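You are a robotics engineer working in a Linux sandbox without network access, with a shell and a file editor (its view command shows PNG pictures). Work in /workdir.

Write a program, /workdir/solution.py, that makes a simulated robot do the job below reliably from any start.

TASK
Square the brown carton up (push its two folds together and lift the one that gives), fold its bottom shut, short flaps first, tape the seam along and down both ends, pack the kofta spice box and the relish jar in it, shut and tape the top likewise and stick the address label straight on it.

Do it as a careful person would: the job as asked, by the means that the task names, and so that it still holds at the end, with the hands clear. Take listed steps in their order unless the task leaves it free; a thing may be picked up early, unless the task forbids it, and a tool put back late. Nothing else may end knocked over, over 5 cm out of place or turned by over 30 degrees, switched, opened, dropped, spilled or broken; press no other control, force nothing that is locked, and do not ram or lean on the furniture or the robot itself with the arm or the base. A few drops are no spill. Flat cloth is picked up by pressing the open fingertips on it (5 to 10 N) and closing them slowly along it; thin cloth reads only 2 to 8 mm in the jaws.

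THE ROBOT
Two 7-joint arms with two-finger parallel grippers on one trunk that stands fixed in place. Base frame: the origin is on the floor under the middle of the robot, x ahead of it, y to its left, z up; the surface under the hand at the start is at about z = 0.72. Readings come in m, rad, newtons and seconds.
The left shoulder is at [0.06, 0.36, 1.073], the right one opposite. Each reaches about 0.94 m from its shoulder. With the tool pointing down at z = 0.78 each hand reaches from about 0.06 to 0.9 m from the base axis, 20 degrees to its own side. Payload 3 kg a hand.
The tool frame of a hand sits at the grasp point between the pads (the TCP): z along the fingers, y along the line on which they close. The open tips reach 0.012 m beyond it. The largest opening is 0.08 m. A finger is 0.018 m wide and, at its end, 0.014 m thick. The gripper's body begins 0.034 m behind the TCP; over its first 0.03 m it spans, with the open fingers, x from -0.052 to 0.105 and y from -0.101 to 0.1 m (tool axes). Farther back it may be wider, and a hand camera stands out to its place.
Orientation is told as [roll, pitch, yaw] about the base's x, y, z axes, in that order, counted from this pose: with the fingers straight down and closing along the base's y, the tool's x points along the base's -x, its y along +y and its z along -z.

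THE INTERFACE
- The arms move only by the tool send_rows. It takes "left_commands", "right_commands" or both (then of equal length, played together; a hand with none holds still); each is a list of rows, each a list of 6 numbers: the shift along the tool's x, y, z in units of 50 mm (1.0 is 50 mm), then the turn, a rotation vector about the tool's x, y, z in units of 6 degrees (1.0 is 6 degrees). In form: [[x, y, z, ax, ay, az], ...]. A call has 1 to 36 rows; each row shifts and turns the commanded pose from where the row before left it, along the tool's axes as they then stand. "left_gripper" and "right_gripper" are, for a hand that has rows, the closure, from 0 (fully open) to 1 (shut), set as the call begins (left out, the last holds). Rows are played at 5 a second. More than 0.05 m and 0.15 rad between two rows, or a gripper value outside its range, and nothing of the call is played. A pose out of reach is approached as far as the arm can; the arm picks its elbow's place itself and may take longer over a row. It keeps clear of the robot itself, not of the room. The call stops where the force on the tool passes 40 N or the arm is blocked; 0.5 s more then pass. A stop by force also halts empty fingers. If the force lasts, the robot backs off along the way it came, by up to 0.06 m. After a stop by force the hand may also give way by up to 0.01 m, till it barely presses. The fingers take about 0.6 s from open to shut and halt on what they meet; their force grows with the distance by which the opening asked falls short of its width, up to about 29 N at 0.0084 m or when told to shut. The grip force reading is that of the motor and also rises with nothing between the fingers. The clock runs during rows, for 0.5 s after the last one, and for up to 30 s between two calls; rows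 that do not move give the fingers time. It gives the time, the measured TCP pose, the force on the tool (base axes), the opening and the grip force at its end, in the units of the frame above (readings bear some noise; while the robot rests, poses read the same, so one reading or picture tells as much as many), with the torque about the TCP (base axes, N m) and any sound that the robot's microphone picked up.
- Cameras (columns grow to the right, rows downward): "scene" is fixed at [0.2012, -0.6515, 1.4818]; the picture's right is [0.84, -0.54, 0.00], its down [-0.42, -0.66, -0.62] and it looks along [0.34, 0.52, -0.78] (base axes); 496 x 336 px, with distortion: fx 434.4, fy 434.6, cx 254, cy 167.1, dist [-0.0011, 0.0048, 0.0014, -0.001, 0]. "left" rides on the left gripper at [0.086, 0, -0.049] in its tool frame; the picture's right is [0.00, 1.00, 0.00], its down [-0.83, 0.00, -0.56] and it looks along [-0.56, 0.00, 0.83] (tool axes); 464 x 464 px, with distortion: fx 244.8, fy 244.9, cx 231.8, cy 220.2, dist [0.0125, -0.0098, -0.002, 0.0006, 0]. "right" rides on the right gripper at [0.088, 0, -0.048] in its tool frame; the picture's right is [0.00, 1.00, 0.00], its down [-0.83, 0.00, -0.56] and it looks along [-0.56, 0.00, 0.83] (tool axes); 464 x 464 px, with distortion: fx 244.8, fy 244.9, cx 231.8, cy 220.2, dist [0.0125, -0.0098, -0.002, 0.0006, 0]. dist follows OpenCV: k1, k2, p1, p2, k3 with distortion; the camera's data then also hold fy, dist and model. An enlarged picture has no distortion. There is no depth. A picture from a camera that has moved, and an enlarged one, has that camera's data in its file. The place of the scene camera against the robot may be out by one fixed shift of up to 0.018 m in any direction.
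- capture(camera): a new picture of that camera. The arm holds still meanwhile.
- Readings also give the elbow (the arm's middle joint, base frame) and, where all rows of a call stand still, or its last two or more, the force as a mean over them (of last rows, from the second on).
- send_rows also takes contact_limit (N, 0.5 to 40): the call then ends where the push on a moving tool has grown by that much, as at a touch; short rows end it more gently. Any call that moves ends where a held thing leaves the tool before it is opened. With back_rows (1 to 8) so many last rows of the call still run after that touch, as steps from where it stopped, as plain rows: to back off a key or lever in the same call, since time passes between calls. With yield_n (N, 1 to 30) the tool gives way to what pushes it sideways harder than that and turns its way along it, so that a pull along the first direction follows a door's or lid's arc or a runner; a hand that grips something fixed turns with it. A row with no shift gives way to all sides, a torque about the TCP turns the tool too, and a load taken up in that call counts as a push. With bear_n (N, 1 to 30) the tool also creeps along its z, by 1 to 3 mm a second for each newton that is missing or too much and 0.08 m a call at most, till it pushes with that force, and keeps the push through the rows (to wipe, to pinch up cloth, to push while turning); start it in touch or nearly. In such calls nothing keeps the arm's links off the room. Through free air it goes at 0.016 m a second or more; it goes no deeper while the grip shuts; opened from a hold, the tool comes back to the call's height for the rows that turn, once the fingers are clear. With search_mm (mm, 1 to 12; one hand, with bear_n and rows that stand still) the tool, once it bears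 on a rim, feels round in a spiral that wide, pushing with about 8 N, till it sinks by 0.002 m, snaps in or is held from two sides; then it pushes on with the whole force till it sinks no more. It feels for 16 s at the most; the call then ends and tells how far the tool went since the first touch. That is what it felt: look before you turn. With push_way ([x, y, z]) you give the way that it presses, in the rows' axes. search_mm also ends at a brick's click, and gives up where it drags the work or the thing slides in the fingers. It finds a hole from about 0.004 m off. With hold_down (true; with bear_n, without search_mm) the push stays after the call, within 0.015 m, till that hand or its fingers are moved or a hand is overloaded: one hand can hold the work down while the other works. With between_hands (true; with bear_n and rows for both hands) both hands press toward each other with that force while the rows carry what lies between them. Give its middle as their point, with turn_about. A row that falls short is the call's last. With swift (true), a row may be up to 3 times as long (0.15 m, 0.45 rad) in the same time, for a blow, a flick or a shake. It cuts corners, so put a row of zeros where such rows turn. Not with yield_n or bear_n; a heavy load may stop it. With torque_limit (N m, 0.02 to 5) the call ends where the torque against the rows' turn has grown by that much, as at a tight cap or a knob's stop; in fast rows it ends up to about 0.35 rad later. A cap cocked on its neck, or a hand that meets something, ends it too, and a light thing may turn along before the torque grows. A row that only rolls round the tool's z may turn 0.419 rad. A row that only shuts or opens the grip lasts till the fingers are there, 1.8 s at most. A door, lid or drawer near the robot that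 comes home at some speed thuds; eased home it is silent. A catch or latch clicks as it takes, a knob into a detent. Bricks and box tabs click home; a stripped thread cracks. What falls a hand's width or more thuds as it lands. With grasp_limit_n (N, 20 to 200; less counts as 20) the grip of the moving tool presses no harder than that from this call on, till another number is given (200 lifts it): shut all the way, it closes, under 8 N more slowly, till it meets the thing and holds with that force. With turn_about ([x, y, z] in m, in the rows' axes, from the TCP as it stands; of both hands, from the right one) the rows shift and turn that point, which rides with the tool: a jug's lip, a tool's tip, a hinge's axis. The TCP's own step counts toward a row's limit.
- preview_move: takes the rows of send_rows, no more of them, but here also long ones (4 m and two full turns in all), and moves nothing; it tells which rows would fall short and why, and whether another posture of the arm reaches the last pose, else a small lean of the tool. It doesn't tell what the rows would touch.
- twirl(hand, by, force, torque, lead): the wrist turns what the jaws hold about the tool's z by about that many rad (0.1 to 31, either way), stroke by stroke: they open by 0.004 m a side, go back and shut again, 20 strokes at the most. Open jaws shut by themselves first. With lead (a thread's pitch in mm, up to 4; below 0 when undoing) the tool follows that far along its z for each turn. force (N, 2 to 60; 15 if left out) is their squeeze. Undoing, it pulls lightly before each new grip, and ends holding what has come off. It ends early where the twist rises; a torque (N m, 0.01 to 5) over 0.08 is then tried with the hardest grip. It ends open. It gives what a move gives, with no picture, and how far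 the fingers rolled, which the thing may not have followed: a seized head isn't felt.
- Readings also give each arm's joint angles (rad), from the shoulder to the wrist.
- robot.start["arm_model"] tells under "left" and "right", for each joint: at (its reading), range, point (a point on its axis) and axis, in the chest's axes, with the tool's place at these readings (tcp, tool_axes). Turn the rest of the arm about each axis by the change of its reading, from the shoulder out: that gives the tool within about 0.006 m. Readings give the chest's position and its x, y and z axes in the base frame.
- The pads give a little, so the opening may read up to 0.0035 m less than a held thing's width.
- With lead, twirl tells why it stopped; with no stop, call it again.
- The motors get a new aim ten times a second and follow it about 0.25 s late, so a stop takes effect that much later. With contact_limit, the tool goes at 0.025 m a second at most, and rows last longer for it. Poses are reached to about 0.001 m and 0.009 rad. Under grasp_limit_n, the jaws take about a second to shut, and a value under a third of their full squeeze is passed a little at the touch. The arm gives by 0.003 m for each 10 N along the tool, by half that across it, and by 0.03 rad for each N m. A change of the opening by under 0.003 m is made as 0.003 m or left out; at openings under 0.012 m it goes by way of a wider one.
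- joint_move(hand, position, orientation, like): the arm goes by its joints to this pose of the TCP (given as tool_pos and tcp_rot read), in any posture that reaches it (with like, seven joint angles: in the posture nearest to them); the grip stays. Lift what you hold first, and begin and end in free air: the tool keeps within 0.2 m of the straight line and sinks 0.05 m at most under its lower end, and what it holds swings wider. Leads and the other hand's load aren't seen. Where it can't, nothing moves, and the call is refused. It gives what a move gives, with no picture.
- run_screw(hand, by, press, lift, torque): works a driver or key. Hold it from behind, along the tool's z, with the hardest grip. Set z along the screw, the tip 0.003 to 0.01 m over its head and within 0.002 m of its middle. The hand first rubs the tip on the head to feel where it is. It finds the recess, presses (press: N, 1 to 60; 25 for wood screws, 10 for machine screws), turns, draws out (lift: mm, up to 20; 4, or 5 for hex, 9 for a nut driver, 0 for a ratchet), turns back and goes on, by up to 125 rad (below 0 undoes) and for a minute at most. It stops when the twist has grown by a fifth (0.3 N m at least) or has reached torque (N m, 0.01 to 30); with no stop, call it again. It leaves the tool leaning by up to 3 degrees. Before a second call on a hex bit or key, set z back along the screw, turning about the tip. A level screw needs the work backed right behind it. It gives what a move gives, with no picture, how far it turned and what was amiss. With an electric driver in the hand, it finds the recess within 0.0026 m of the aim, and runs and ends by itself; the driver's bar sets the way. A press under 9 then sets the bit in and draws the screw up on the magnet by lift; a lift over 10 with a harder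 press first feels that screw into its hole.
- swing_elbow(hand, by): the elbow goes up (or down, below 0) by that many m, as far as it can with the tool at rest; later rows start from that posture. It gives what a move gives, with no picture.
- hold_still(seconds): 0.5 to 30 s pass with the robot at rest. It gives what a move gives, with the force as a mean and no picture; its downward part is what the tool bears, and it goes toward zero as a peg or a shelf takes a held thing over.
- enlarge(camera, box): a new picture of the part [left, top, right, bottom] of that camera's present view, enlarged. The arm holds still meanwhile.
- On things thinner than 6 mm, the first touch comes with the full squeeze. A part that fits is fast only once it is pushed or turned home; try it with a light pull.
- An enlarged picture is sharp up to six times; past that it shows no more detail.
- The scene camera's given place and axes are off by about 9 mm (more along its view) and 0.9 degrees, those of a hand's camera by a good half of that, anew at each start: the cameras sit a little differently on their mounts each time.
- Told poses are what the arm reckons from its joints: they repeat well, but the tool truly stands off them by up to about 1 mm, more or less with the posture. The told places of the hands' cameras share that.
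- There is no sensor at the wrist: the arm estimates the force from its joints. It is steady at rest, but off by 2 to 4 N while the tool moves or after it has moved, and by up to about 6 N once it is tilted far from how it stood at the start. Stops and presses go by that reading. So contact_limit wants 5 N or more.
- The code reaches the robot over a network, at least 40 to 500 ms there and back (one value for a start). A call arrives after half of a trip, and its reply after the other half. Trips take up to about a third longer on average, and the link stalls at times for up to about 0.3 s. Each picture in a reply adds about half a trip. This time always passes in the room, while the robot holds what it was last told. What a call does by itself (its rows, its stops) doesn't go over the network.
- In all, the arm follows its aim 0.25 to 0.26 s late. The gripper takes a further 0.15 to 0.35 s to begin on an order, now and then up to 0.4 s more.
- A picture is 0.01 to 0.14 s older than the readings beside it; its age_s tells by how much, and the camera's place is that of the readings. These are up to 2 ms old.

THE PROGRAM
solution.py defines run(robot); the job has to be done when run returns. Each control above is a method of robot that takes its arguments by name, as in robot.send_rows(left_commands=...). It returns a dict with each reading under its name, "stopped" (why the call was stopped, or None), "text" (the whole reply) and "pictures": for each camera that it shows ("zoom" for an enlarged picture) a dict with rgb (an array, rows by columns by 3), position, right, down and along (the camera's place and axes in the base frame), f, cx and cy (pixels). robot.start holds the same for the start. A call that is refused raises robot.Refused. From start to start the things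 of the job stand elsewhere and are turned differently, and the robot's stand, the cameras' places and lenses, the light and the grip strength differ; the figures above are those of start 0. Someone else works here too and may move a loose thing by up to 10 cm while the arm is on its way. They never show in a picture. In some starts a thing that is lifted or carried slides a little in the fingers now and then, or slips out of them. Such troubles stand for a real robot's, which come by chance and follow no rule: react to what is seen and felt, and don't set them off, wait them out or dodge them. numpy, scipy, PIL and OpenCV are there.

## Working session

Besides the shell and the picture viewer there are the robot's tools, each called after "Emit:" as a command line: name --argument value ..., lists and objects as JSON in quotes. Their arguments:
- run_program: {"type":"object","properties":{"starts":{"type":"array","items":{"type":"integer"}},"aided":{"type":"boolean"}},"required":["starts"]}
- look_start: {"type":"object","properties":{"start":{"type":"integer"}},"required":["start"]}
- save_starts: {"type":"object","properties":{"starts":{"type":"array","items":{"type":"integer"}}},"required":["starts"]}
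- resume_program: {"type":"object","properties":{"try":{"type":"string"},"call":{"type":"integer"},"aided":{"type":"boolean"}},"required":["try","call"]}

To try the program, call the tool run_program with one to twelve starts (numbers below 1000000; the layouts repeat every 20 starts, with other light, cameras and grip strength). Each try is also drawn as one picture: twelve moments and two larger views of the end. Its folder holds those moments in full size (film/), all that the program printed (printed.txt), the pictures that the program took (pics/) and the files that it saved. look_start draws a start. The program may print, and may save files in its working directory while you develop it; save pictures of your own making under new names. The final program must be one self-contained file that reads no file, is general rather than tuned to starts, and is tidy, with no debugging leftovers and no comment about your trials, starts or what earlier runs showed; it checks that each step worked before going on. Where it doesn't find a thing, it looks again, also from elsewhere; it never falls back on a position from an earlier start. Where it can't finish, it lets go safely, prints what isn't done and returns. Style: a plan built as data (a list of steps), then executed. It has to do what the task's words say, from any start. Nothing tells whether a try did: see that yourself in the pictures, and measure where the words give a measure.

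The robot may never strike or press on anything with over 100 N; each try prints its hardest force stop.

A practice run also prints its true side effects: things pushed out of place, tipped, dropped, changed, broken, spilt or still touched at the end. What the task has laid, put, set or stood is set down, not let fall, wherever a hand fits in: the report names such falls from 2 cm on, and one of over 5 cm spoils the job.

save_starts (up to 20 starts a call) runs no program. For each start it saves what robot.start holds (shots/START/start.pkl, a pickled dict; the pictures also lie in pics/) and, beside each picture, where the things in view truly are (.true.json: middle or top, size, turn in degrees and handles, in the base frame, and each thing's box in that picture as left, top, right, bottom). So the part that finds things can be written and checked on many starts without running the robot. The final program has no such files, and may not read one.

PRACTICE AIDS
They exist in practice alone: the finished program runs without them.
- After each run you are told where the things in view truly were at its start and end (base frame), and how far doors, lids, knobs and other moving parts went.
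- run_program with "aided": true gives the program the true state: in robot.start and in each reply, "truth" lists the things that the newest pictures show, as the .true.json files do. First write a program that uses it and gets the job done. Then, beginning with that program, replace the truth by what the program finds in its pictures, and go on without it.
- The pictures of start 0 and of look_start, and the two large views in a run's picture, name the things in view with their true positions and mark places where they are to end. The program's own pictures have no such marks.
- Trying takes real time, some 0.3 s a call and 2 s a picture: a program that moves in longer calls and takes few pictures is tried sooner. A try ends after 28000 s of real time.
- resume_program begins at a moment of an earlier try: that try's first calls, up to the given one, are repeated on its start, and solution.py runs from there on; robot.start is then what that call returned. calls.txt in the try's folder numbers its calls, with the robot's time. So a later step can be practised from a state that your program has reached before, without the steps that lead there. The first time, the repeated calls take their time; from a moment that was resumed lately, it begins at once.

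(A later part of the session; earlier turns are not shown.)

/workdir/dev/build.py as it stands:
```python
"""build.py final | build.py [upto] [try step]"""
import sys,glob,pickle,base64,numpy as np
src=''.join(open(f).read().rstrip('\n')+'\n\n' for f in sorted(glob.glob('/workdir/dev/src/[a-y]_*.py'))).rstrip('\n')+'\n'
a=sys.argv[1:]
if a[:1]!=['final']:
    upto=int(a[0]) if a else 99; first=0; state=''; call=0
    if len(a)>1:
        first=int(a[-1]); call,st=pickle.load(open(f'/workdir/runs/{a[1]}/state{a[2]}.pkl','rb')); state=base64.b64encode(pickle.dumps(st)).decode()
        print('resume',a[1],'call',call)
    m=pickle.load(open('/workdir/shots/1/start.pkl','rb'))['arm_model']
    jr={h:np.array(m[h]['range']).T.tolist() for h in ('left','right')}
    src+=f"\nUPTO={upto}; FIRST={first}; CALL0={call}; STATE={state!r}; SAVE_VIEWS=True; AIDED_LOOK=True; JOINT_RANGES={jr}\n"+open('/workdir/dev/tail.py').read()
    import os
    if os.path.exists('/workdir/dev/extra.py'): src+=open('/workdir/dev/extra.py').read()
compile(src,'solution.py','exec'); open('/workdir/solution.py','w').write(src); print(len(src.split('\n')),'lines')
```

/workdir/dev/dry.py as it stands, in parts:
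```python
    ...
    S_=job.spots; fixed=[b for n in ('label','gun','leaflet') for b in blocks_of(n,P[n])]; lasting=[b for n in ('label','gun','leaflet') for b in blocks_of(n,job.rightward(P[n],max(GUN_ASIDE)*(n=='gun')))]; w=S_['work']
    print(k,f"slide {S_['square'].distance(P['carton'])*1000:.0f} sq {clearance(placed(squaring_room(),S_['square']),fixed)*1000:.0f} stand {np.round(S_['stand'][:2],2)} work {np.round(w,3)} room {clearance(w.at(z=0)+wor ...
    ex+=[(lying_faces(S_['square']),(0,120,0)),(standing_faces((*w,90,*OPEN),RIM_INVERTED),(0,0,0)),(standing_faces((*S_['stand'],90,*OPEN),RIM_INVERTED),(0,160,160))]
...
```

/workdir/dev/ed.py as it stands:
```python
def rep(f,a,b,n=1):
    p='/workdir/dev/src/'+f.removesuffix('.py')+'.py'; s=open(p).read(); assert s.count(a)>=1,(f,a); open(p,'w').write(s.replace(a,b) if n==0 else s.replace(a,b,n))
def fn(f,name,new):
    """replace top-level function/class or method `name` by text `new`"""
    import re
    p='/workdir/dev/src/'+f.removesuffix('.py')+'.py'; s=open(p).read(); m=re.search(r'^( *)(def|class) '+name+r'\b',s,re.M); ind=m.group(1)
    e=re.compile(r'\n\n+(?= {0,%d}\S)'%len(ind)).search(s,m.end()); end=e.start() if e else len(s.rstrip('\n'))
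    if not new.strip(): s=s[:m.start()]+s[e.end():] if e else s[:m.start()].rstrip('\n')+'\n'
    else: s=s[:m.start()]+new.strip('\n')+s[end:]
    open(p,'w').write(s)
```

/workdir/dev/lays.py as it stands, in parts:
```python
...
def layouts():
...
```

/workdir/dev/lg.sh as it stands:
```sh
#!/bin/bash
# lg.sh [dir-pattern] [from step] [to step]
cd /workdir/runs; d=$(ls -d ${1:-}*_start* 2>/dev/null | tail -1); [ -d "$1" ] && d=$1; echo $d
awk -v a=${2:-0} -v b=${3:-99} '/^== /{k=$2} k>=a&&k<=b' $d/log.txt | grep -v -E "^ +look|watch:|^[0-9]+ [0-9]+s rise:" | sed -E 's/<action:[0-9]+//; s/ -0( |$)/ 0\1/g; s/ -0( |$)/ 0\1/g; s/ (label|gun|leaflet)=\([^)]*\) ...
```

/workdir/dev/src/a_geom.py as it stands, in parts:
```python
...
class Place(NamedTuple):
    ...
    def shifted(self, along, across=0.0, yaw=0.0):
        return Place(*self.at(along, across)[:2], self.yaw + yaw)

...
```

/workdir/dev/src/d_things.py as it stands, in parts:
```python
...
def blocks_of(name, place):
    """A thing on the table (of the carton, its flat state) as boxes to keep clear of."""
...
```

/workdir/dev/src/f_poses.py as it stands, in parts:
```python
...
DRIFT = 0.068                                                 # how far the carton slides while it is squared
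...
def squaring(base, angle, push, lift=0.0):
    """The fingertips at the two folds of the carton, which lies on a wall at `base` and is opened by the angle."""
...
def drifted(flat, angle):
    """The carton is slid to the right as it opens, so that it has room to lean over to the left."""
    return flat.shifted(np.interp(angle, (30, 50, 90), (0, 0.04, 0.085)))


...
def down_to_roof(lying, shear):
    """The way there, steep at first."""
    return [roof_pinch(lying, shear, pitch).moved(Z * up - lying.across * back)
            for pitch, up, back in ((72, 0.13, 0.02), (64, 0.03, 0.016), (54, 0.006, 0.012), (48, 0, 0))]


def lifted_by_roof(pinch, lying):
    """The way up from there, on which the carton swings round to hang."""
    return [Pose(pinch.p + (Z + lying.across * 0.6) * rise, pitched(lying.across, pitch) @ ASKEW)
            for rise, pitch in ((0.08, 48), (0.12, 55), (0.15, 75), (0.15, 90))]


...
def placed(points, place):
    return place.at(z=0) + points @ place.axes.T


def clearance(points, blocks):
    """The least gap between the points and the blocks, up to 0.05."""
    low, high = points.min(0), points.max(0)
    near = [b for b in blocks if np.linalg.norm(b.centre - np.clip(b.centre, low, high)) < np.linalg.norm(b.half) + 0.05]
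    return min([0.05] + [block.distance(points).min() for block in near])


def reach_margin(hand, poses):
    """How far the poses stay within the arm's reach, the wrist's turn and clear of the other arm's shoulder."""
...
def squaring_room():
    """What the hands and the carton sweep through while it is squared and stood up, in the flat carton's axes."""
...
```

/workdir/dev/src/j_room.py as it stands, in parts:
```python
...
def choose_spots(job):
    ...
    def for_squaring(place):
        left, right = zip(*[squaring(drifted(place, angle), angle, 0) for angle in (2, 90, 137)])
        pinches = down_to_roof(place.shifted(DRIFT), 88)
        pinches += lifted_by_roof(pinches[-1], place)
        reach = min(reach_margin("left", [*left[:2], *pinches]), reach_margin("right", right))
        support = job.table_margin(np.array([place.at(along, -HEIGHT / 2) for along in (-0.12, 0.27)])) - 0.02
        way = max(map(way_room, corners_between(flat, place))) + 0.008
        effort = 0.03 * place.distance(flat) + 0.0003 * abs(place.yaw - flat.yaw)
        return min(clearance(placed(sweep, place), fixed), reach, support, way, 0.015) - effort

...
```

```bash
cd /workdir/dev; cat src/k_erect.py | sed -n 1,75p; W=230 ./lg.sh 105_start211 2 3 | cut -c1-230 | head -50;  W=230 ./lg.sh 105_start31 3 3 | head -40
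```

```text
# ---------------------------------------------------------------- steps: erecting the carton

def slide_flat(job):
    """Drags the flat carton, under the right fingertips, to where there is room to square it."""
    arms, flat, goal = job.arms, job.carton, job.spots["square"]
    way = [job.spots["corner"], goal] if flat.distance(goal) > 0.03 else [goal]

    def on_top(place, up=-0.005):
        return tip_at(place.at(0.075, 0, TABLE + 0.013 + up), hand_axes(-place.across))

    arms.rise()
    arms.fly("right", on_top(flat, 0.2), grip=0, rest=1)
    job.confirm("carton", "right")
    arms.go("right", on_top(flat, 0.012))
    arms.go("right", on_top(flat), step=0.004, rest=1)
    arms.go("right", *map(on_top, way), step=0.01, spin=2, rest=1)
    job.note("carton", goal)
    job.find_carton()


def square_up(job):
    """Pushes the two folds together, lifts the one that gives and bends it past square, so that it stays."""
    arms, flat, start = job.arms, job.carton, job.shear
    lying = flat.shifted(DRIFT)

    def opening(angle):
        push = np.interp(angle, (4, 12, 20, 30, 45), (0.013, 0.009, 0.006, 0.004, 0.003))
        return squaring(drifted(flat, angle), angle, push, np.interp(angle, (20, 60, 85), (0, -0.001, -0.003)))

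    def bearing_down(angle):
        return squaring(lying, angle, 0.003, np.interp(angle, (95, 120, 137), (-0.006, -0.003, -0.001)))[1]

    beside = squaring(flat, start, -0.008)
    arms.rise()
    arms.fly_both([pose.at_height(0.98) for pose in beside], [pose.raised(0.04) for pose in beside], grips=(0.3, 0.3), rest=1)
    values, found = fit_outline([job.look(hand) for hand in HANDS], LYING, (*flat, start), (0.01, 0.01, 5, 1), (20, 12, 7, 4))
    require(found > 0.25 and flat.distance(Place(*values[:3])) < 0.01, "the carton is not where it was")
    require(not arms.go_both(beside, contact_limit=10), "a finger came down on the flat carton")
    job.shear = 20
    arms.go_both(opening(start), step=0.003, rest=2)
    arms.go_both(*[opening(angle) for angle in (*np.arange(3, 20, 1.5), *np.arange(21, 91, 3)) if angle > start], step=0.01)
    arms.go("right", bearing_down(84), step=0.002, rest=1)
    left = arms.aim["left"].moved(-flat.along * 0.025)
    arms.go("left", left, step=0.005)
    arms.go("left", left.moved(Z * 0.3 - flat.along * 0.05))
    arms.go("right", *map(bearing_down, np.linspace(87, 136, 17)), step=0.01, rest=2)
    arms.go("right", *[squaring(lying, angle, 0.002, 0.001)[1] for angle in np.linspace(133, 88, 12)], step=0.012)
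    arms.go("right", arms.aim["right"].moved(flat.along * 0.02 + Z * 0.08))
    job.measure_lying(lying, 88)


def stand_up(job):
    """Lifts the lying carton by a flap, so that it swings bottom up, and stands it on its top flaps."""
    arms, lying = job.arms, job.carton
    above, *approach, pinch = down_to_roof(lying, job.shear)
    idle = ASIDE if yaw_of(pinch.wrist - SHOULDER["right"]) > 40 else PARK     # turns the shoulder's flat side to the left wrist
    arms.fly_both([above, idle["right"]], grips=(0.5, 0))
    arms.go("left", *approach, pinch, step=0.02, spin=4, rest=1)
    arms.go("left", pinch.raised(0.015), grip=1, step=0.003, rest=1)
    require(arms.width("left") > 0.0012, "the fingers missed the flap")
    hanging, *righting, rest = [stood_down(job.spots["stand"], tilt) for tilt in (19, 13, 7, 2, 0)]
    job.held = ("carton", "left", rest)
    arms.go("left", *lifted_by_roof(pinch, lying), step=0.015, spin=5)
    arms.fly("left", hanging.raised(0.02), step=0.02, spin=6, rest=2)
    arms.go("left", *[pose.raised(0.002) for pose in (hanging, *righting)], step=0.007)
    set_down(job, rest)
    job.rim, job.shear = RIM_INVERTED, 77
    job.measure_standing(guess=job.spots["stand"])


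def true_up(job):
    """Both hands squeeze the standing carton, which has sagged askew, square again by its sharp corners."""
    arms, corners = job.arms, partial(astride_corners, job.carton)
    ready = corners(job.shear, 0.025)
105_start211
== 2 lay the flat carton clear (call 50)
51 105s slide_flat:1472 |R 387 -140 945 F 1 1 0 w80.0 e-6 | = 
   fit confirm:1207<slide_flat:1473 [   0.4031   -0.0672 -103.5221] 0.81
53 107s slide_flat:1474 |R 387 -140 757 F 1 -1 0 w80.0 e7 | = 
54 109s slide_flat:1475 |R 387 -140 745 F -2 -3 14 w80.0 e7 | = 
55 112s slide_flat:1476 |R 366 -104 744 F -2 -4 14 w80.0 e8 | c 371 -29 722 y-94 t0 w2 b 0 ? 0 0 t 0 ? 0 0 
57 116s find_carton:1255<slide_flat:1478 |R 325 -102 1007 F 1 1 -1 w80.0 e-8 | = 
   drift right 1.5 1.1 -0.7 0.29
   cpu 1s  carton=(0.369,-0.030,-94)[1,-2,0] jar=(0.459,0.179,0)[-2,-1] box=(0.338,0.298,45)[-2,0,-0] sh 2 fl 0 0 0 0 | c 371 -29 722 y-94 t0 w2 b 0 ? 0 0 t 0 ? 0 0
== 3 square the carton up (call 59)
61 124s square_up:1495 |L 377 97 774 F 0 2 3 w55.7 e2 |R 350 -308 780 F 2 0 -1 w56.0 e7 j3:0.04 tw-2.8 | = 
   fit square_up:1496 [  0.3696  -0.0306 -94.0741   1.8062] 0.64
64 129s square_up:1498 |L 377 97 735 F -1 3 3 w55.7 e3 |R 350 -308 741 F 1 1 1 w56.0 e38 j4:0.28 tw-2.3 | c 371 -29 722 y-94 t0 w2 b 0 0 0 0 t 0 0 0 0 
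65 131s square_up:1500 |L 376 88 735 F 2 34 6 w55.7 e2 |R 352 -299 740 F -2 -31 0 w56.0 e39 j4:0.29 tw-2.3 | c 371 -31 722 y-94 t0 w2 b 0 0 0 0 t 0 0 0 0 
66 135s square_up:1501 |L 376 90 734 F 0 15 1 w55.7 e3 |R 351 -288 788 F 0 -13 2 w56.0 e20 j4:0.15 tw-2.3 | c 371 -30 722 y-94 t0 w21 b 0 0 0 0 t 0 0 0 0 right hand out of reach, approached as far as the arm can: row 14 (row 14: t
!! TROUBLE Trouble("right hand out of reach, approached as far as the arm can: row 14 (row 14: the arm would meet the robot's body; short by 0.008 m and 0.0 rad)") 784
69 143s park:1161<take_stock:1972 |L 398 248 1081 F -2 0 0 w55.7 e-4 |R 450 -519 1079 F 1 1 -1 w56.0 e36 tw-1.0 | = 
70 144s take_posture:826<untwist:1168 |L 400 250 1080 F -1 0 -1 w55.7 e-0 | = 
71 146s take_posture:826<untwist:1168 |R 450 -520 1080 F 0 1 0 w56.0 e-0 | = 
   cpu 1s  carton=(0.370,-0.011,-94)[1,-1,-0] jar=(0.459,0.179,0)[-2,-1] box=(0.338,0.298,45)[-2,0,-0] sh 7 fl 0 0 0 0 | c 371 -10 722 y-94 t0 w6 b 0 0 0 0 t 0 0 0 0
== 3 square the carton up (call 75)
76 153s square_up:1495 |L 379 118 775 F -1 1 1 w55.7 e-0 |R 348 -287 792 F 1 2 2 w56.0 e0 j4:0.04 | = 
   fit square_up:1496 [  0.3699  -0.0118 -94.2921   6.151 ] 0.64
79 156s square_up:1498 |L 379 117 735 F -1 1 3 w55.7 e1 |R 349 -288 752 F 2 1 0 w56.0 e4 j4:0.09 | = 
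80 158s square_up:1500 |L 379 109 735 F 0 32 6 w55.7 e0 |R 349 -277 753 F -1 -32 2 w56.0 e3 j4:0.11 | c 371 -10 722 y-94 t0 w7 b 0 0 0 0 t 0 0 0 0 
81 166s square_up:1501 |L 378 66 743 F 0 16 12 w55.7 e2 |R 355 -215 885 F 1 -8 6 w56.0 e-7 j4:0.08 | c 367 -88 722 y-95 t0 w87 b 0 0 0 0 t 0 0 0 0 
82 167s square_up:1502 |R 356 -212 885 F 1 -10 17 w56.0 e-7 j4:0.09 | c 367 -88 722 y-95 t0 w88 b 0 0 0 0 t 0 0 0 0 
83 169s square_up:1504 |L 376 87 739 F 0 -2 1 w55.7 e1 | c 367 -88 722 y-95 t0 w89 b 0 0 0 0 t 0 0 0 0 
84 171s square_up:1505 |L 380 137 1038 F 0 1 -1 w55.7 e2 | = 
85 175s square_up:1506 |R 366 -88 843 F 1 -7 16 w56.0 e3 | c 368 -75 722 y-95 t0 w135 b 0 0 0 0 t 0 0 0 0 
86 178s square_up:1507 |R 355 -201 886 F 2 1 0 w56.0 e-8 j4:0.10 | c 367 -78 722 y-95 t0 w88 b 0 0 0 0 t 0 0 0 0 
87 179s square_up:1508 |R 354 -222 966 F 1 0 0 w56.0 e-12 j4:0.13 | c 367 -78 722 y-95 t0 w78 b 0 0 0 0 t 0 0 0 0 
   drift left -0.2 0.4 1.8 0.15
   cpu 1s  carton=(0.365,-0.078,-95)[1,-2,0] jar=(0.459,0.179,0)[-2,-1] box=(0.338,0.298,45)[-2,0,-0] sh 78 fl 0 0 0 0 | c 367 -78 722 y-95 t0 w78 b 0 0 0 0 t 0 0 0 0
105_start31
== 3 square the carton up (call 44)
46 94s park:1161 |L 400 250 1080 F 0 1 1 w72.2 e-0 |R 448 -520 1080 F 0 2 -2 w79.9 e2 | = 
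47 95s take_posture:826<untwist:1168 |L 400 250 1080 F 0 1 1 w72.2 e-0 | = 
48 96s take_posture:826<untwist:1168 |R 450 -520 1080 F 0 2 0 w79.9 e0 | = 
49 100s square_up:1495 |L 377 84 774 F 0 -1 1 w55.9 e0 |R 342 -320 780 F 3 -1 2 w55.9 e2 j4:0.02 | = 
   fit square_up:1496 [  0.3672  -0.043  -95.1447   1.9688] 0.48
52 104s square_up:1498 |L 376 84 734 F 1 -1 2 w55.9 e2 |R 342 -320 739 F 0 -1 2 w55.9 e6 j4:0.08 | = 
53 106s square_up:1500 |L 377 78 734 F 4 37 6 w55.9 e0 |R 342 -309 740 F -3 -38 0 w55.9 e4 j4:0.09 | c 367 -41 722 y-94 t0 w2 b 0 0 0 0 t 0 0 0 0 
54 114s square_up:1501 |L 376 35 744 F 1 21 13 w55.9 e3 |R 349 -246 884 F 0 -11 9 w55.9 e-15 j4:0.05 tw0.7 | c 364 -116 722 y-94 t0 w86 b 0 0 0 0 t 0 0 0 0 
55 116s square_up:1502 |R 350 -245 884 F 1 -13 18 w55.9 e-15 j4:0.06 tw0.7 | = 
56 118s square_up:1504 |L 374 54 738 F -2 -1 0 w55.9 e1 | c 364 -116 722 y-94 t0 w87 b 0 0 0 0 t 0 0 0 0 
57 120s square_up:1505 |L 379 106 1037 F 2 1 1 w55.9 e1 | = 
58 124s square_up:1506 |R 364 -118 844 F 2 0 4 w55.9 e4 j4:0.24 tw1.1 | c 364 -104 722 y-94 t0 w135 b 0 0 0 0 t 0 0 0 0  STOP stopped in row 19 (right hand): the force on the tool passed its limit at 42 N (the readin
!! TROUBLE Trouble('stopped in row 19 (right hand): the force on the tool passed its limit at 42 N (the readings are from after the stop); the commanded pose is now the measured one') 784
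60 130s park:1161<take_stock:1972 |L 399 250 1079 F 1 -1 0 w55.9 e1 |R 449 -521 1081 F 0 0 -1 w55.9 e-9 | = 
61 131s take_posture:826<untwist:1168 |L 400 250 1080 F 1 1 -1 w55.9 e-0 | = 
62 132s take_posture:826<untwist:1168 |R 450 -520 1080 F 4 0 0 w55.9 e-0 | = 
   cpu 1s  carton=(0.366,-0.075,-94)[-2,-0,-0] jar=(0.504,0.220,0)[-3,0] box=(0.321,0.306,113)[0,2,0] sh 77 fl 0 0 0 0 | c 366 -77 722 y-94 t0 w77 b 0 0 0 0 t 0 0 0 0
```

```bash
cd /workdir/dev; python - <<'E'
from lays import *
L=layouts()
for k in (11,):
    P=dict(L[k]); table=P.pop('table'); flat=P['carton']; sweep=squaring_room()
    fixed={n:blocks_of(n,P[n]) for n in ('label','gun','leaflet')}
    print(P)
    rows=[]
    for s in product(np.arange(-8, 9) * 0.015, np.arange(-4, 4) * 0.015, (0, np.clip(-90 - flat.yaw, -12, 12))):
        p=flat.shifted(*s)
        left, right = zip(*[squaring(drifted(p, a), a, 0) for a in (2, 90, 137)])
        pin = down_to_roof(p.shifted(DRIFT), 88); pin += lifted_by_roof(pin[-1], p)
        cl={n:clearance(placed(sweep,p),b) for n,b in fixed.items()}
        rl,rr=reach_margin("left", [*left[:2], *pin]), reach_margin("right", right)
        rows.append((min(min(cl.values()),rl,rr-.015),np.round(p,3),{n:round(v*1000) for n,v in cl.items()},round(rl*1000),round(rr*1000)))
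    for r in sorted(rows,key=lambda r:-r[0])[:10]: print(round(r[0]*1000),*r[1:])
E
grep -h "square_up" ../runs/09[89]_*/log.txt ../runs/10[15]_*/log.txt | grep -c . ; for d in ../runs/09[89]_* ../runs/10[15]_*; do m=$(grep "square_up" $d/log.txt | grep -o "j4:0\.[0-9]*" | sort | head -1); [ -n "$m" ] && echo -n "$(basename $d) $m; "; done
```

```text
{'carton': Place(x=0.405, y=-0.066, yaw=-103.0), 'label': Place(x=0.568, y=0.108, yaw=-6.0), 'gun': Place(x=np.float64(0.45231639783508565), y=np.float64(-0.47184732114631284), yaw=np.float64(30.94799985432639)), 'leaflet': Place(x=np.float64(0.6660000000000005), y=np.float64(-0.22999999999999932), yaw=-2), 'jar': Place(x=0.445, y=0.141, yaw=89.0), 'box': Place(x=0.323, y=0.306, yaw=113.0)}
23 [  0.367   0.035 -91.   ] {'label': 23, 'gun': 50, 'leaflet': 50} 50 44
23 [  0.374   0.064 -91.   ] {'label': 23, 'gun': 50, 'leaflet': 50} 23 61
22 [  0.363   0.021 -91.   ] {'label': 25, 'gun': 50, 'leaflet': 50} 64 37
21 [  0.37   0.05 -91.  ] {'label': 21, 'gun': 50, 'leaflet': 50} 36 52
15 [  0.36    0.006 -91.   ] {'label': 26, 'gun': 50, 'leaflet': 50} 78 30
14 [  0.371  -0.012 -91.   ] {'label': 14, 'gun': 50, 'leaflet': 50} 97 34
12 [  0.375   0.003 -91.   ] {'label': 12, 'gun': 50, 'leaflet': 50} 83 42
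12 [  0.388   0.061 -91.   ] {'label': 12, 'gun': 50, 'leaflet': 50} 30 72
11 [  0.39   -0.063 -91.   ] {'label': 11, 'gun': 21, 'leaflet': 50} 94 36
10 [  0.368  -0.027 -91.   ] {'label': 16, 'gun': 50, 'leaflet': 50} 111 25
478
098_start60 j4:0.26; 098_start62 j4:0.13; 098_start63 j4:0.17; 098_start67 j4:0.26; 098_start68 j4:0.06; 098_start71 j4:0.14; 099_start82 j4:0.22; 099_start88 j4:0.11; 099_start91 j4:0.15; 101_start107 j4:0.16; 101_start87 j4:0.18; 101_start97 j4:0.20; 105_start207 j4:0.13; 105_start208 j4:0.11; 105_start211 j4:0.04; 105_start217 j4:0.17; 105_start31 j4:0.02; 
```

```bash
cd /workdir/dev; cat > /tmp/e.py <<'E'
from ed import *
rep('j_room','reach_margin("right", right))','reach_margin("right", right) - 0.018)')
E
export PYTHONPATH=.:$PYTHONPATH; python /tmp/e.py; python build.py; sed -i 's/ and a!=21//; s/print(k,f"slide/print(k,np.round(S_["square"],3),f"slide/' dry.py; (for g in "0 1 2 3 4 5 6 7 8 9" "10 11 12 13 14 15 16 17 18 19"; do python dry.py nokin $g > /tmp/d_${g:0:2}.txt 2>&1 & done; wait; cat "/tmp/d_0 .txt" /tmp/d_10.txt)
```

```text
2153 lines
10 [  0.54  -0.18 -90.  ] slide 75 sq 16 stand [ 0.56 -0.14] work [ 0.55 -0.16 20.  ] room 22 reach 24 moves 2 pushed 0 t=767s cpu 6 
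11 [  0.363   0.021 -91.   ] slide 96 sq 25 stand [ 0.48 -0.18] work [ 0.48  -0.175 25.   ] room 6 reach 7 moves 2 pushed 30 t=795s cpu 8 
12 [  0.524  -0.209 -95.   ] slide 42 sq 50 stand [ 0.58 -0.1 ] work [ 0.56  -0.145 15.   ] room 29 reach 19 moves 2 pushed 50 t=786s cpu 5 
13 [  0.487  -0.091 -65.   ] slide 21 sq 15 stand [ 0.5  -0.16] work [ 0.5  -0.16 25.  ] room 27 reach 22 moves 1 pushed 0 t=748s cpu 5 
14 [  0.536  -0.199 -87.   ] slide 81 sq 30 stand [ 0.52 -0.16] work [ 0.53 -0.16 20.  ] room 28 reach 23 moves 2 pushed 0 t=765s cpu 5 
15 [  0.576  -0.168 -93.   ] slide 0 sq 16 stand [ 0.58 -0.1 ] work [ 0.56  -0.145 15.   ] room 38 reach 19 moves 2 pushed 0 t=750s cpu 5 
16 [  0.559  -0.113 -78.   ] slide 30 sq 16 stand [ 0.6 -0.1] work [ 0.58  -0.145 20.   ] room 21 reach 23 moves 2 pushed 0 t=770s cpu 6 
17 [  0.408  -0.104 -87.   ] slide 109 sq 15 stand [ 0.48 -0.2 ] work [ 0.49  -0.205 25.   ] room 20 reach 28 moves 2 pushed 40 t=797s cpu 7 
18 [  0.537  -0.131 -90.   ] slide 182 sq 13 stand [ 0.58 -0.1 ] work [ 0.55 -0.16 20.  ] room 18 reach 24 moves 3 pushed 0 t=791s cpu 7 
19 [   0.525   -0.22  -103.   ] slide 45 sq 20 stand [ 0.52 -0.16] work [ 0.52 -0.19 20.  ] room 26 reach 22 moves 1 pushed 0 t=740s cpu 5 bash: /tmp/d_${g:0:2}.txt: ambiguous redirect
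cat: '/tmp/d_0 .txt': No such file or directory
```

```bash
cd /workdir/dev; python dry.py nokin 0 1 2 3 4 5 6 7 8 9
```

```text
0 [   0.523   -0.188 -105.   ] slide 30 sq 15 stand [ 0.52 -0.16] work [ 0.52 -0.19 20.  ] room 31 reach 22 moves 1 pushed 0 t=749s cpu 7 
1 [  0.49  -0.13 -90.  ] slide 75 sq 16 stand [ 0.52 -0.16] work [ 0.52 -0.19 20.  ] room 22 reach 22 moves 2 pushed 0 t=770s cpu 6 
2 [  0.446  -0.121 -95.   ] slide 76 sq 18 stand [ 0.5  -0.16] work [ 0.5  -0.16 25.  ] room 22 reach 22 moves 1 pushed 0 t=753s cpu 5 
3 [   0.524   -0.168 -120.   ] slide 47 sq 12 stand [ 0.5  -0.16] work [ 0.5  -0.16 25.  ] room 24 reach 22 moves 2 pushed 0 t=774s cpu 6 
4 [  0.52   -0.198 -70.   ] slide 64 sq 16 stand [ 0.5  -0.18] work [ 0.49 -0.19 25.  ] room 25 reach 22 moves 2 pushed 58 t=791s cpu 6 
5 [  0.499  -0.061 -98.   ] slide 21 sq 15 stand [ 0.54 -0.12] work [ 0.54 -0.13 20.  ] room 21 reach 21 moves 1 pushed 0 t=753s cpu 5 
6 [  0.54  -0.08 -90.  ] slide 75 sq 16 stand [ 0.58 -0.1 ] work [ 0.55 -0.16 20.  ] room 46 reach 24 moves 1 pushed 0 t=746s cpu 6 
7 [  0.392  -0.117 -90.   ] slide 138 sq 16 stand [ 0.48 -0.22] work [ 0.47  -0.235 30.   ] room 25 reach 35 moves 2 pushed 67 t=800s cpu 13 
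8 [  0.42   -0.117 -96.   ] slide 91 sq 10 stand [ 0.48 -0.2 ] work [ 0.48 -0.22 30.  ] room 20 reach 34 moves 0 pushed 50 t=743s cpu 7 
9 [  0.557  -0.184 -96.   ] slide 34 sq 17 stand [ 0.58 -0.1 ] work [ 0.56  -0.145 15.   ] room 26 reach 19 moves 1 pushed 0 t=739s cpu 6 
```

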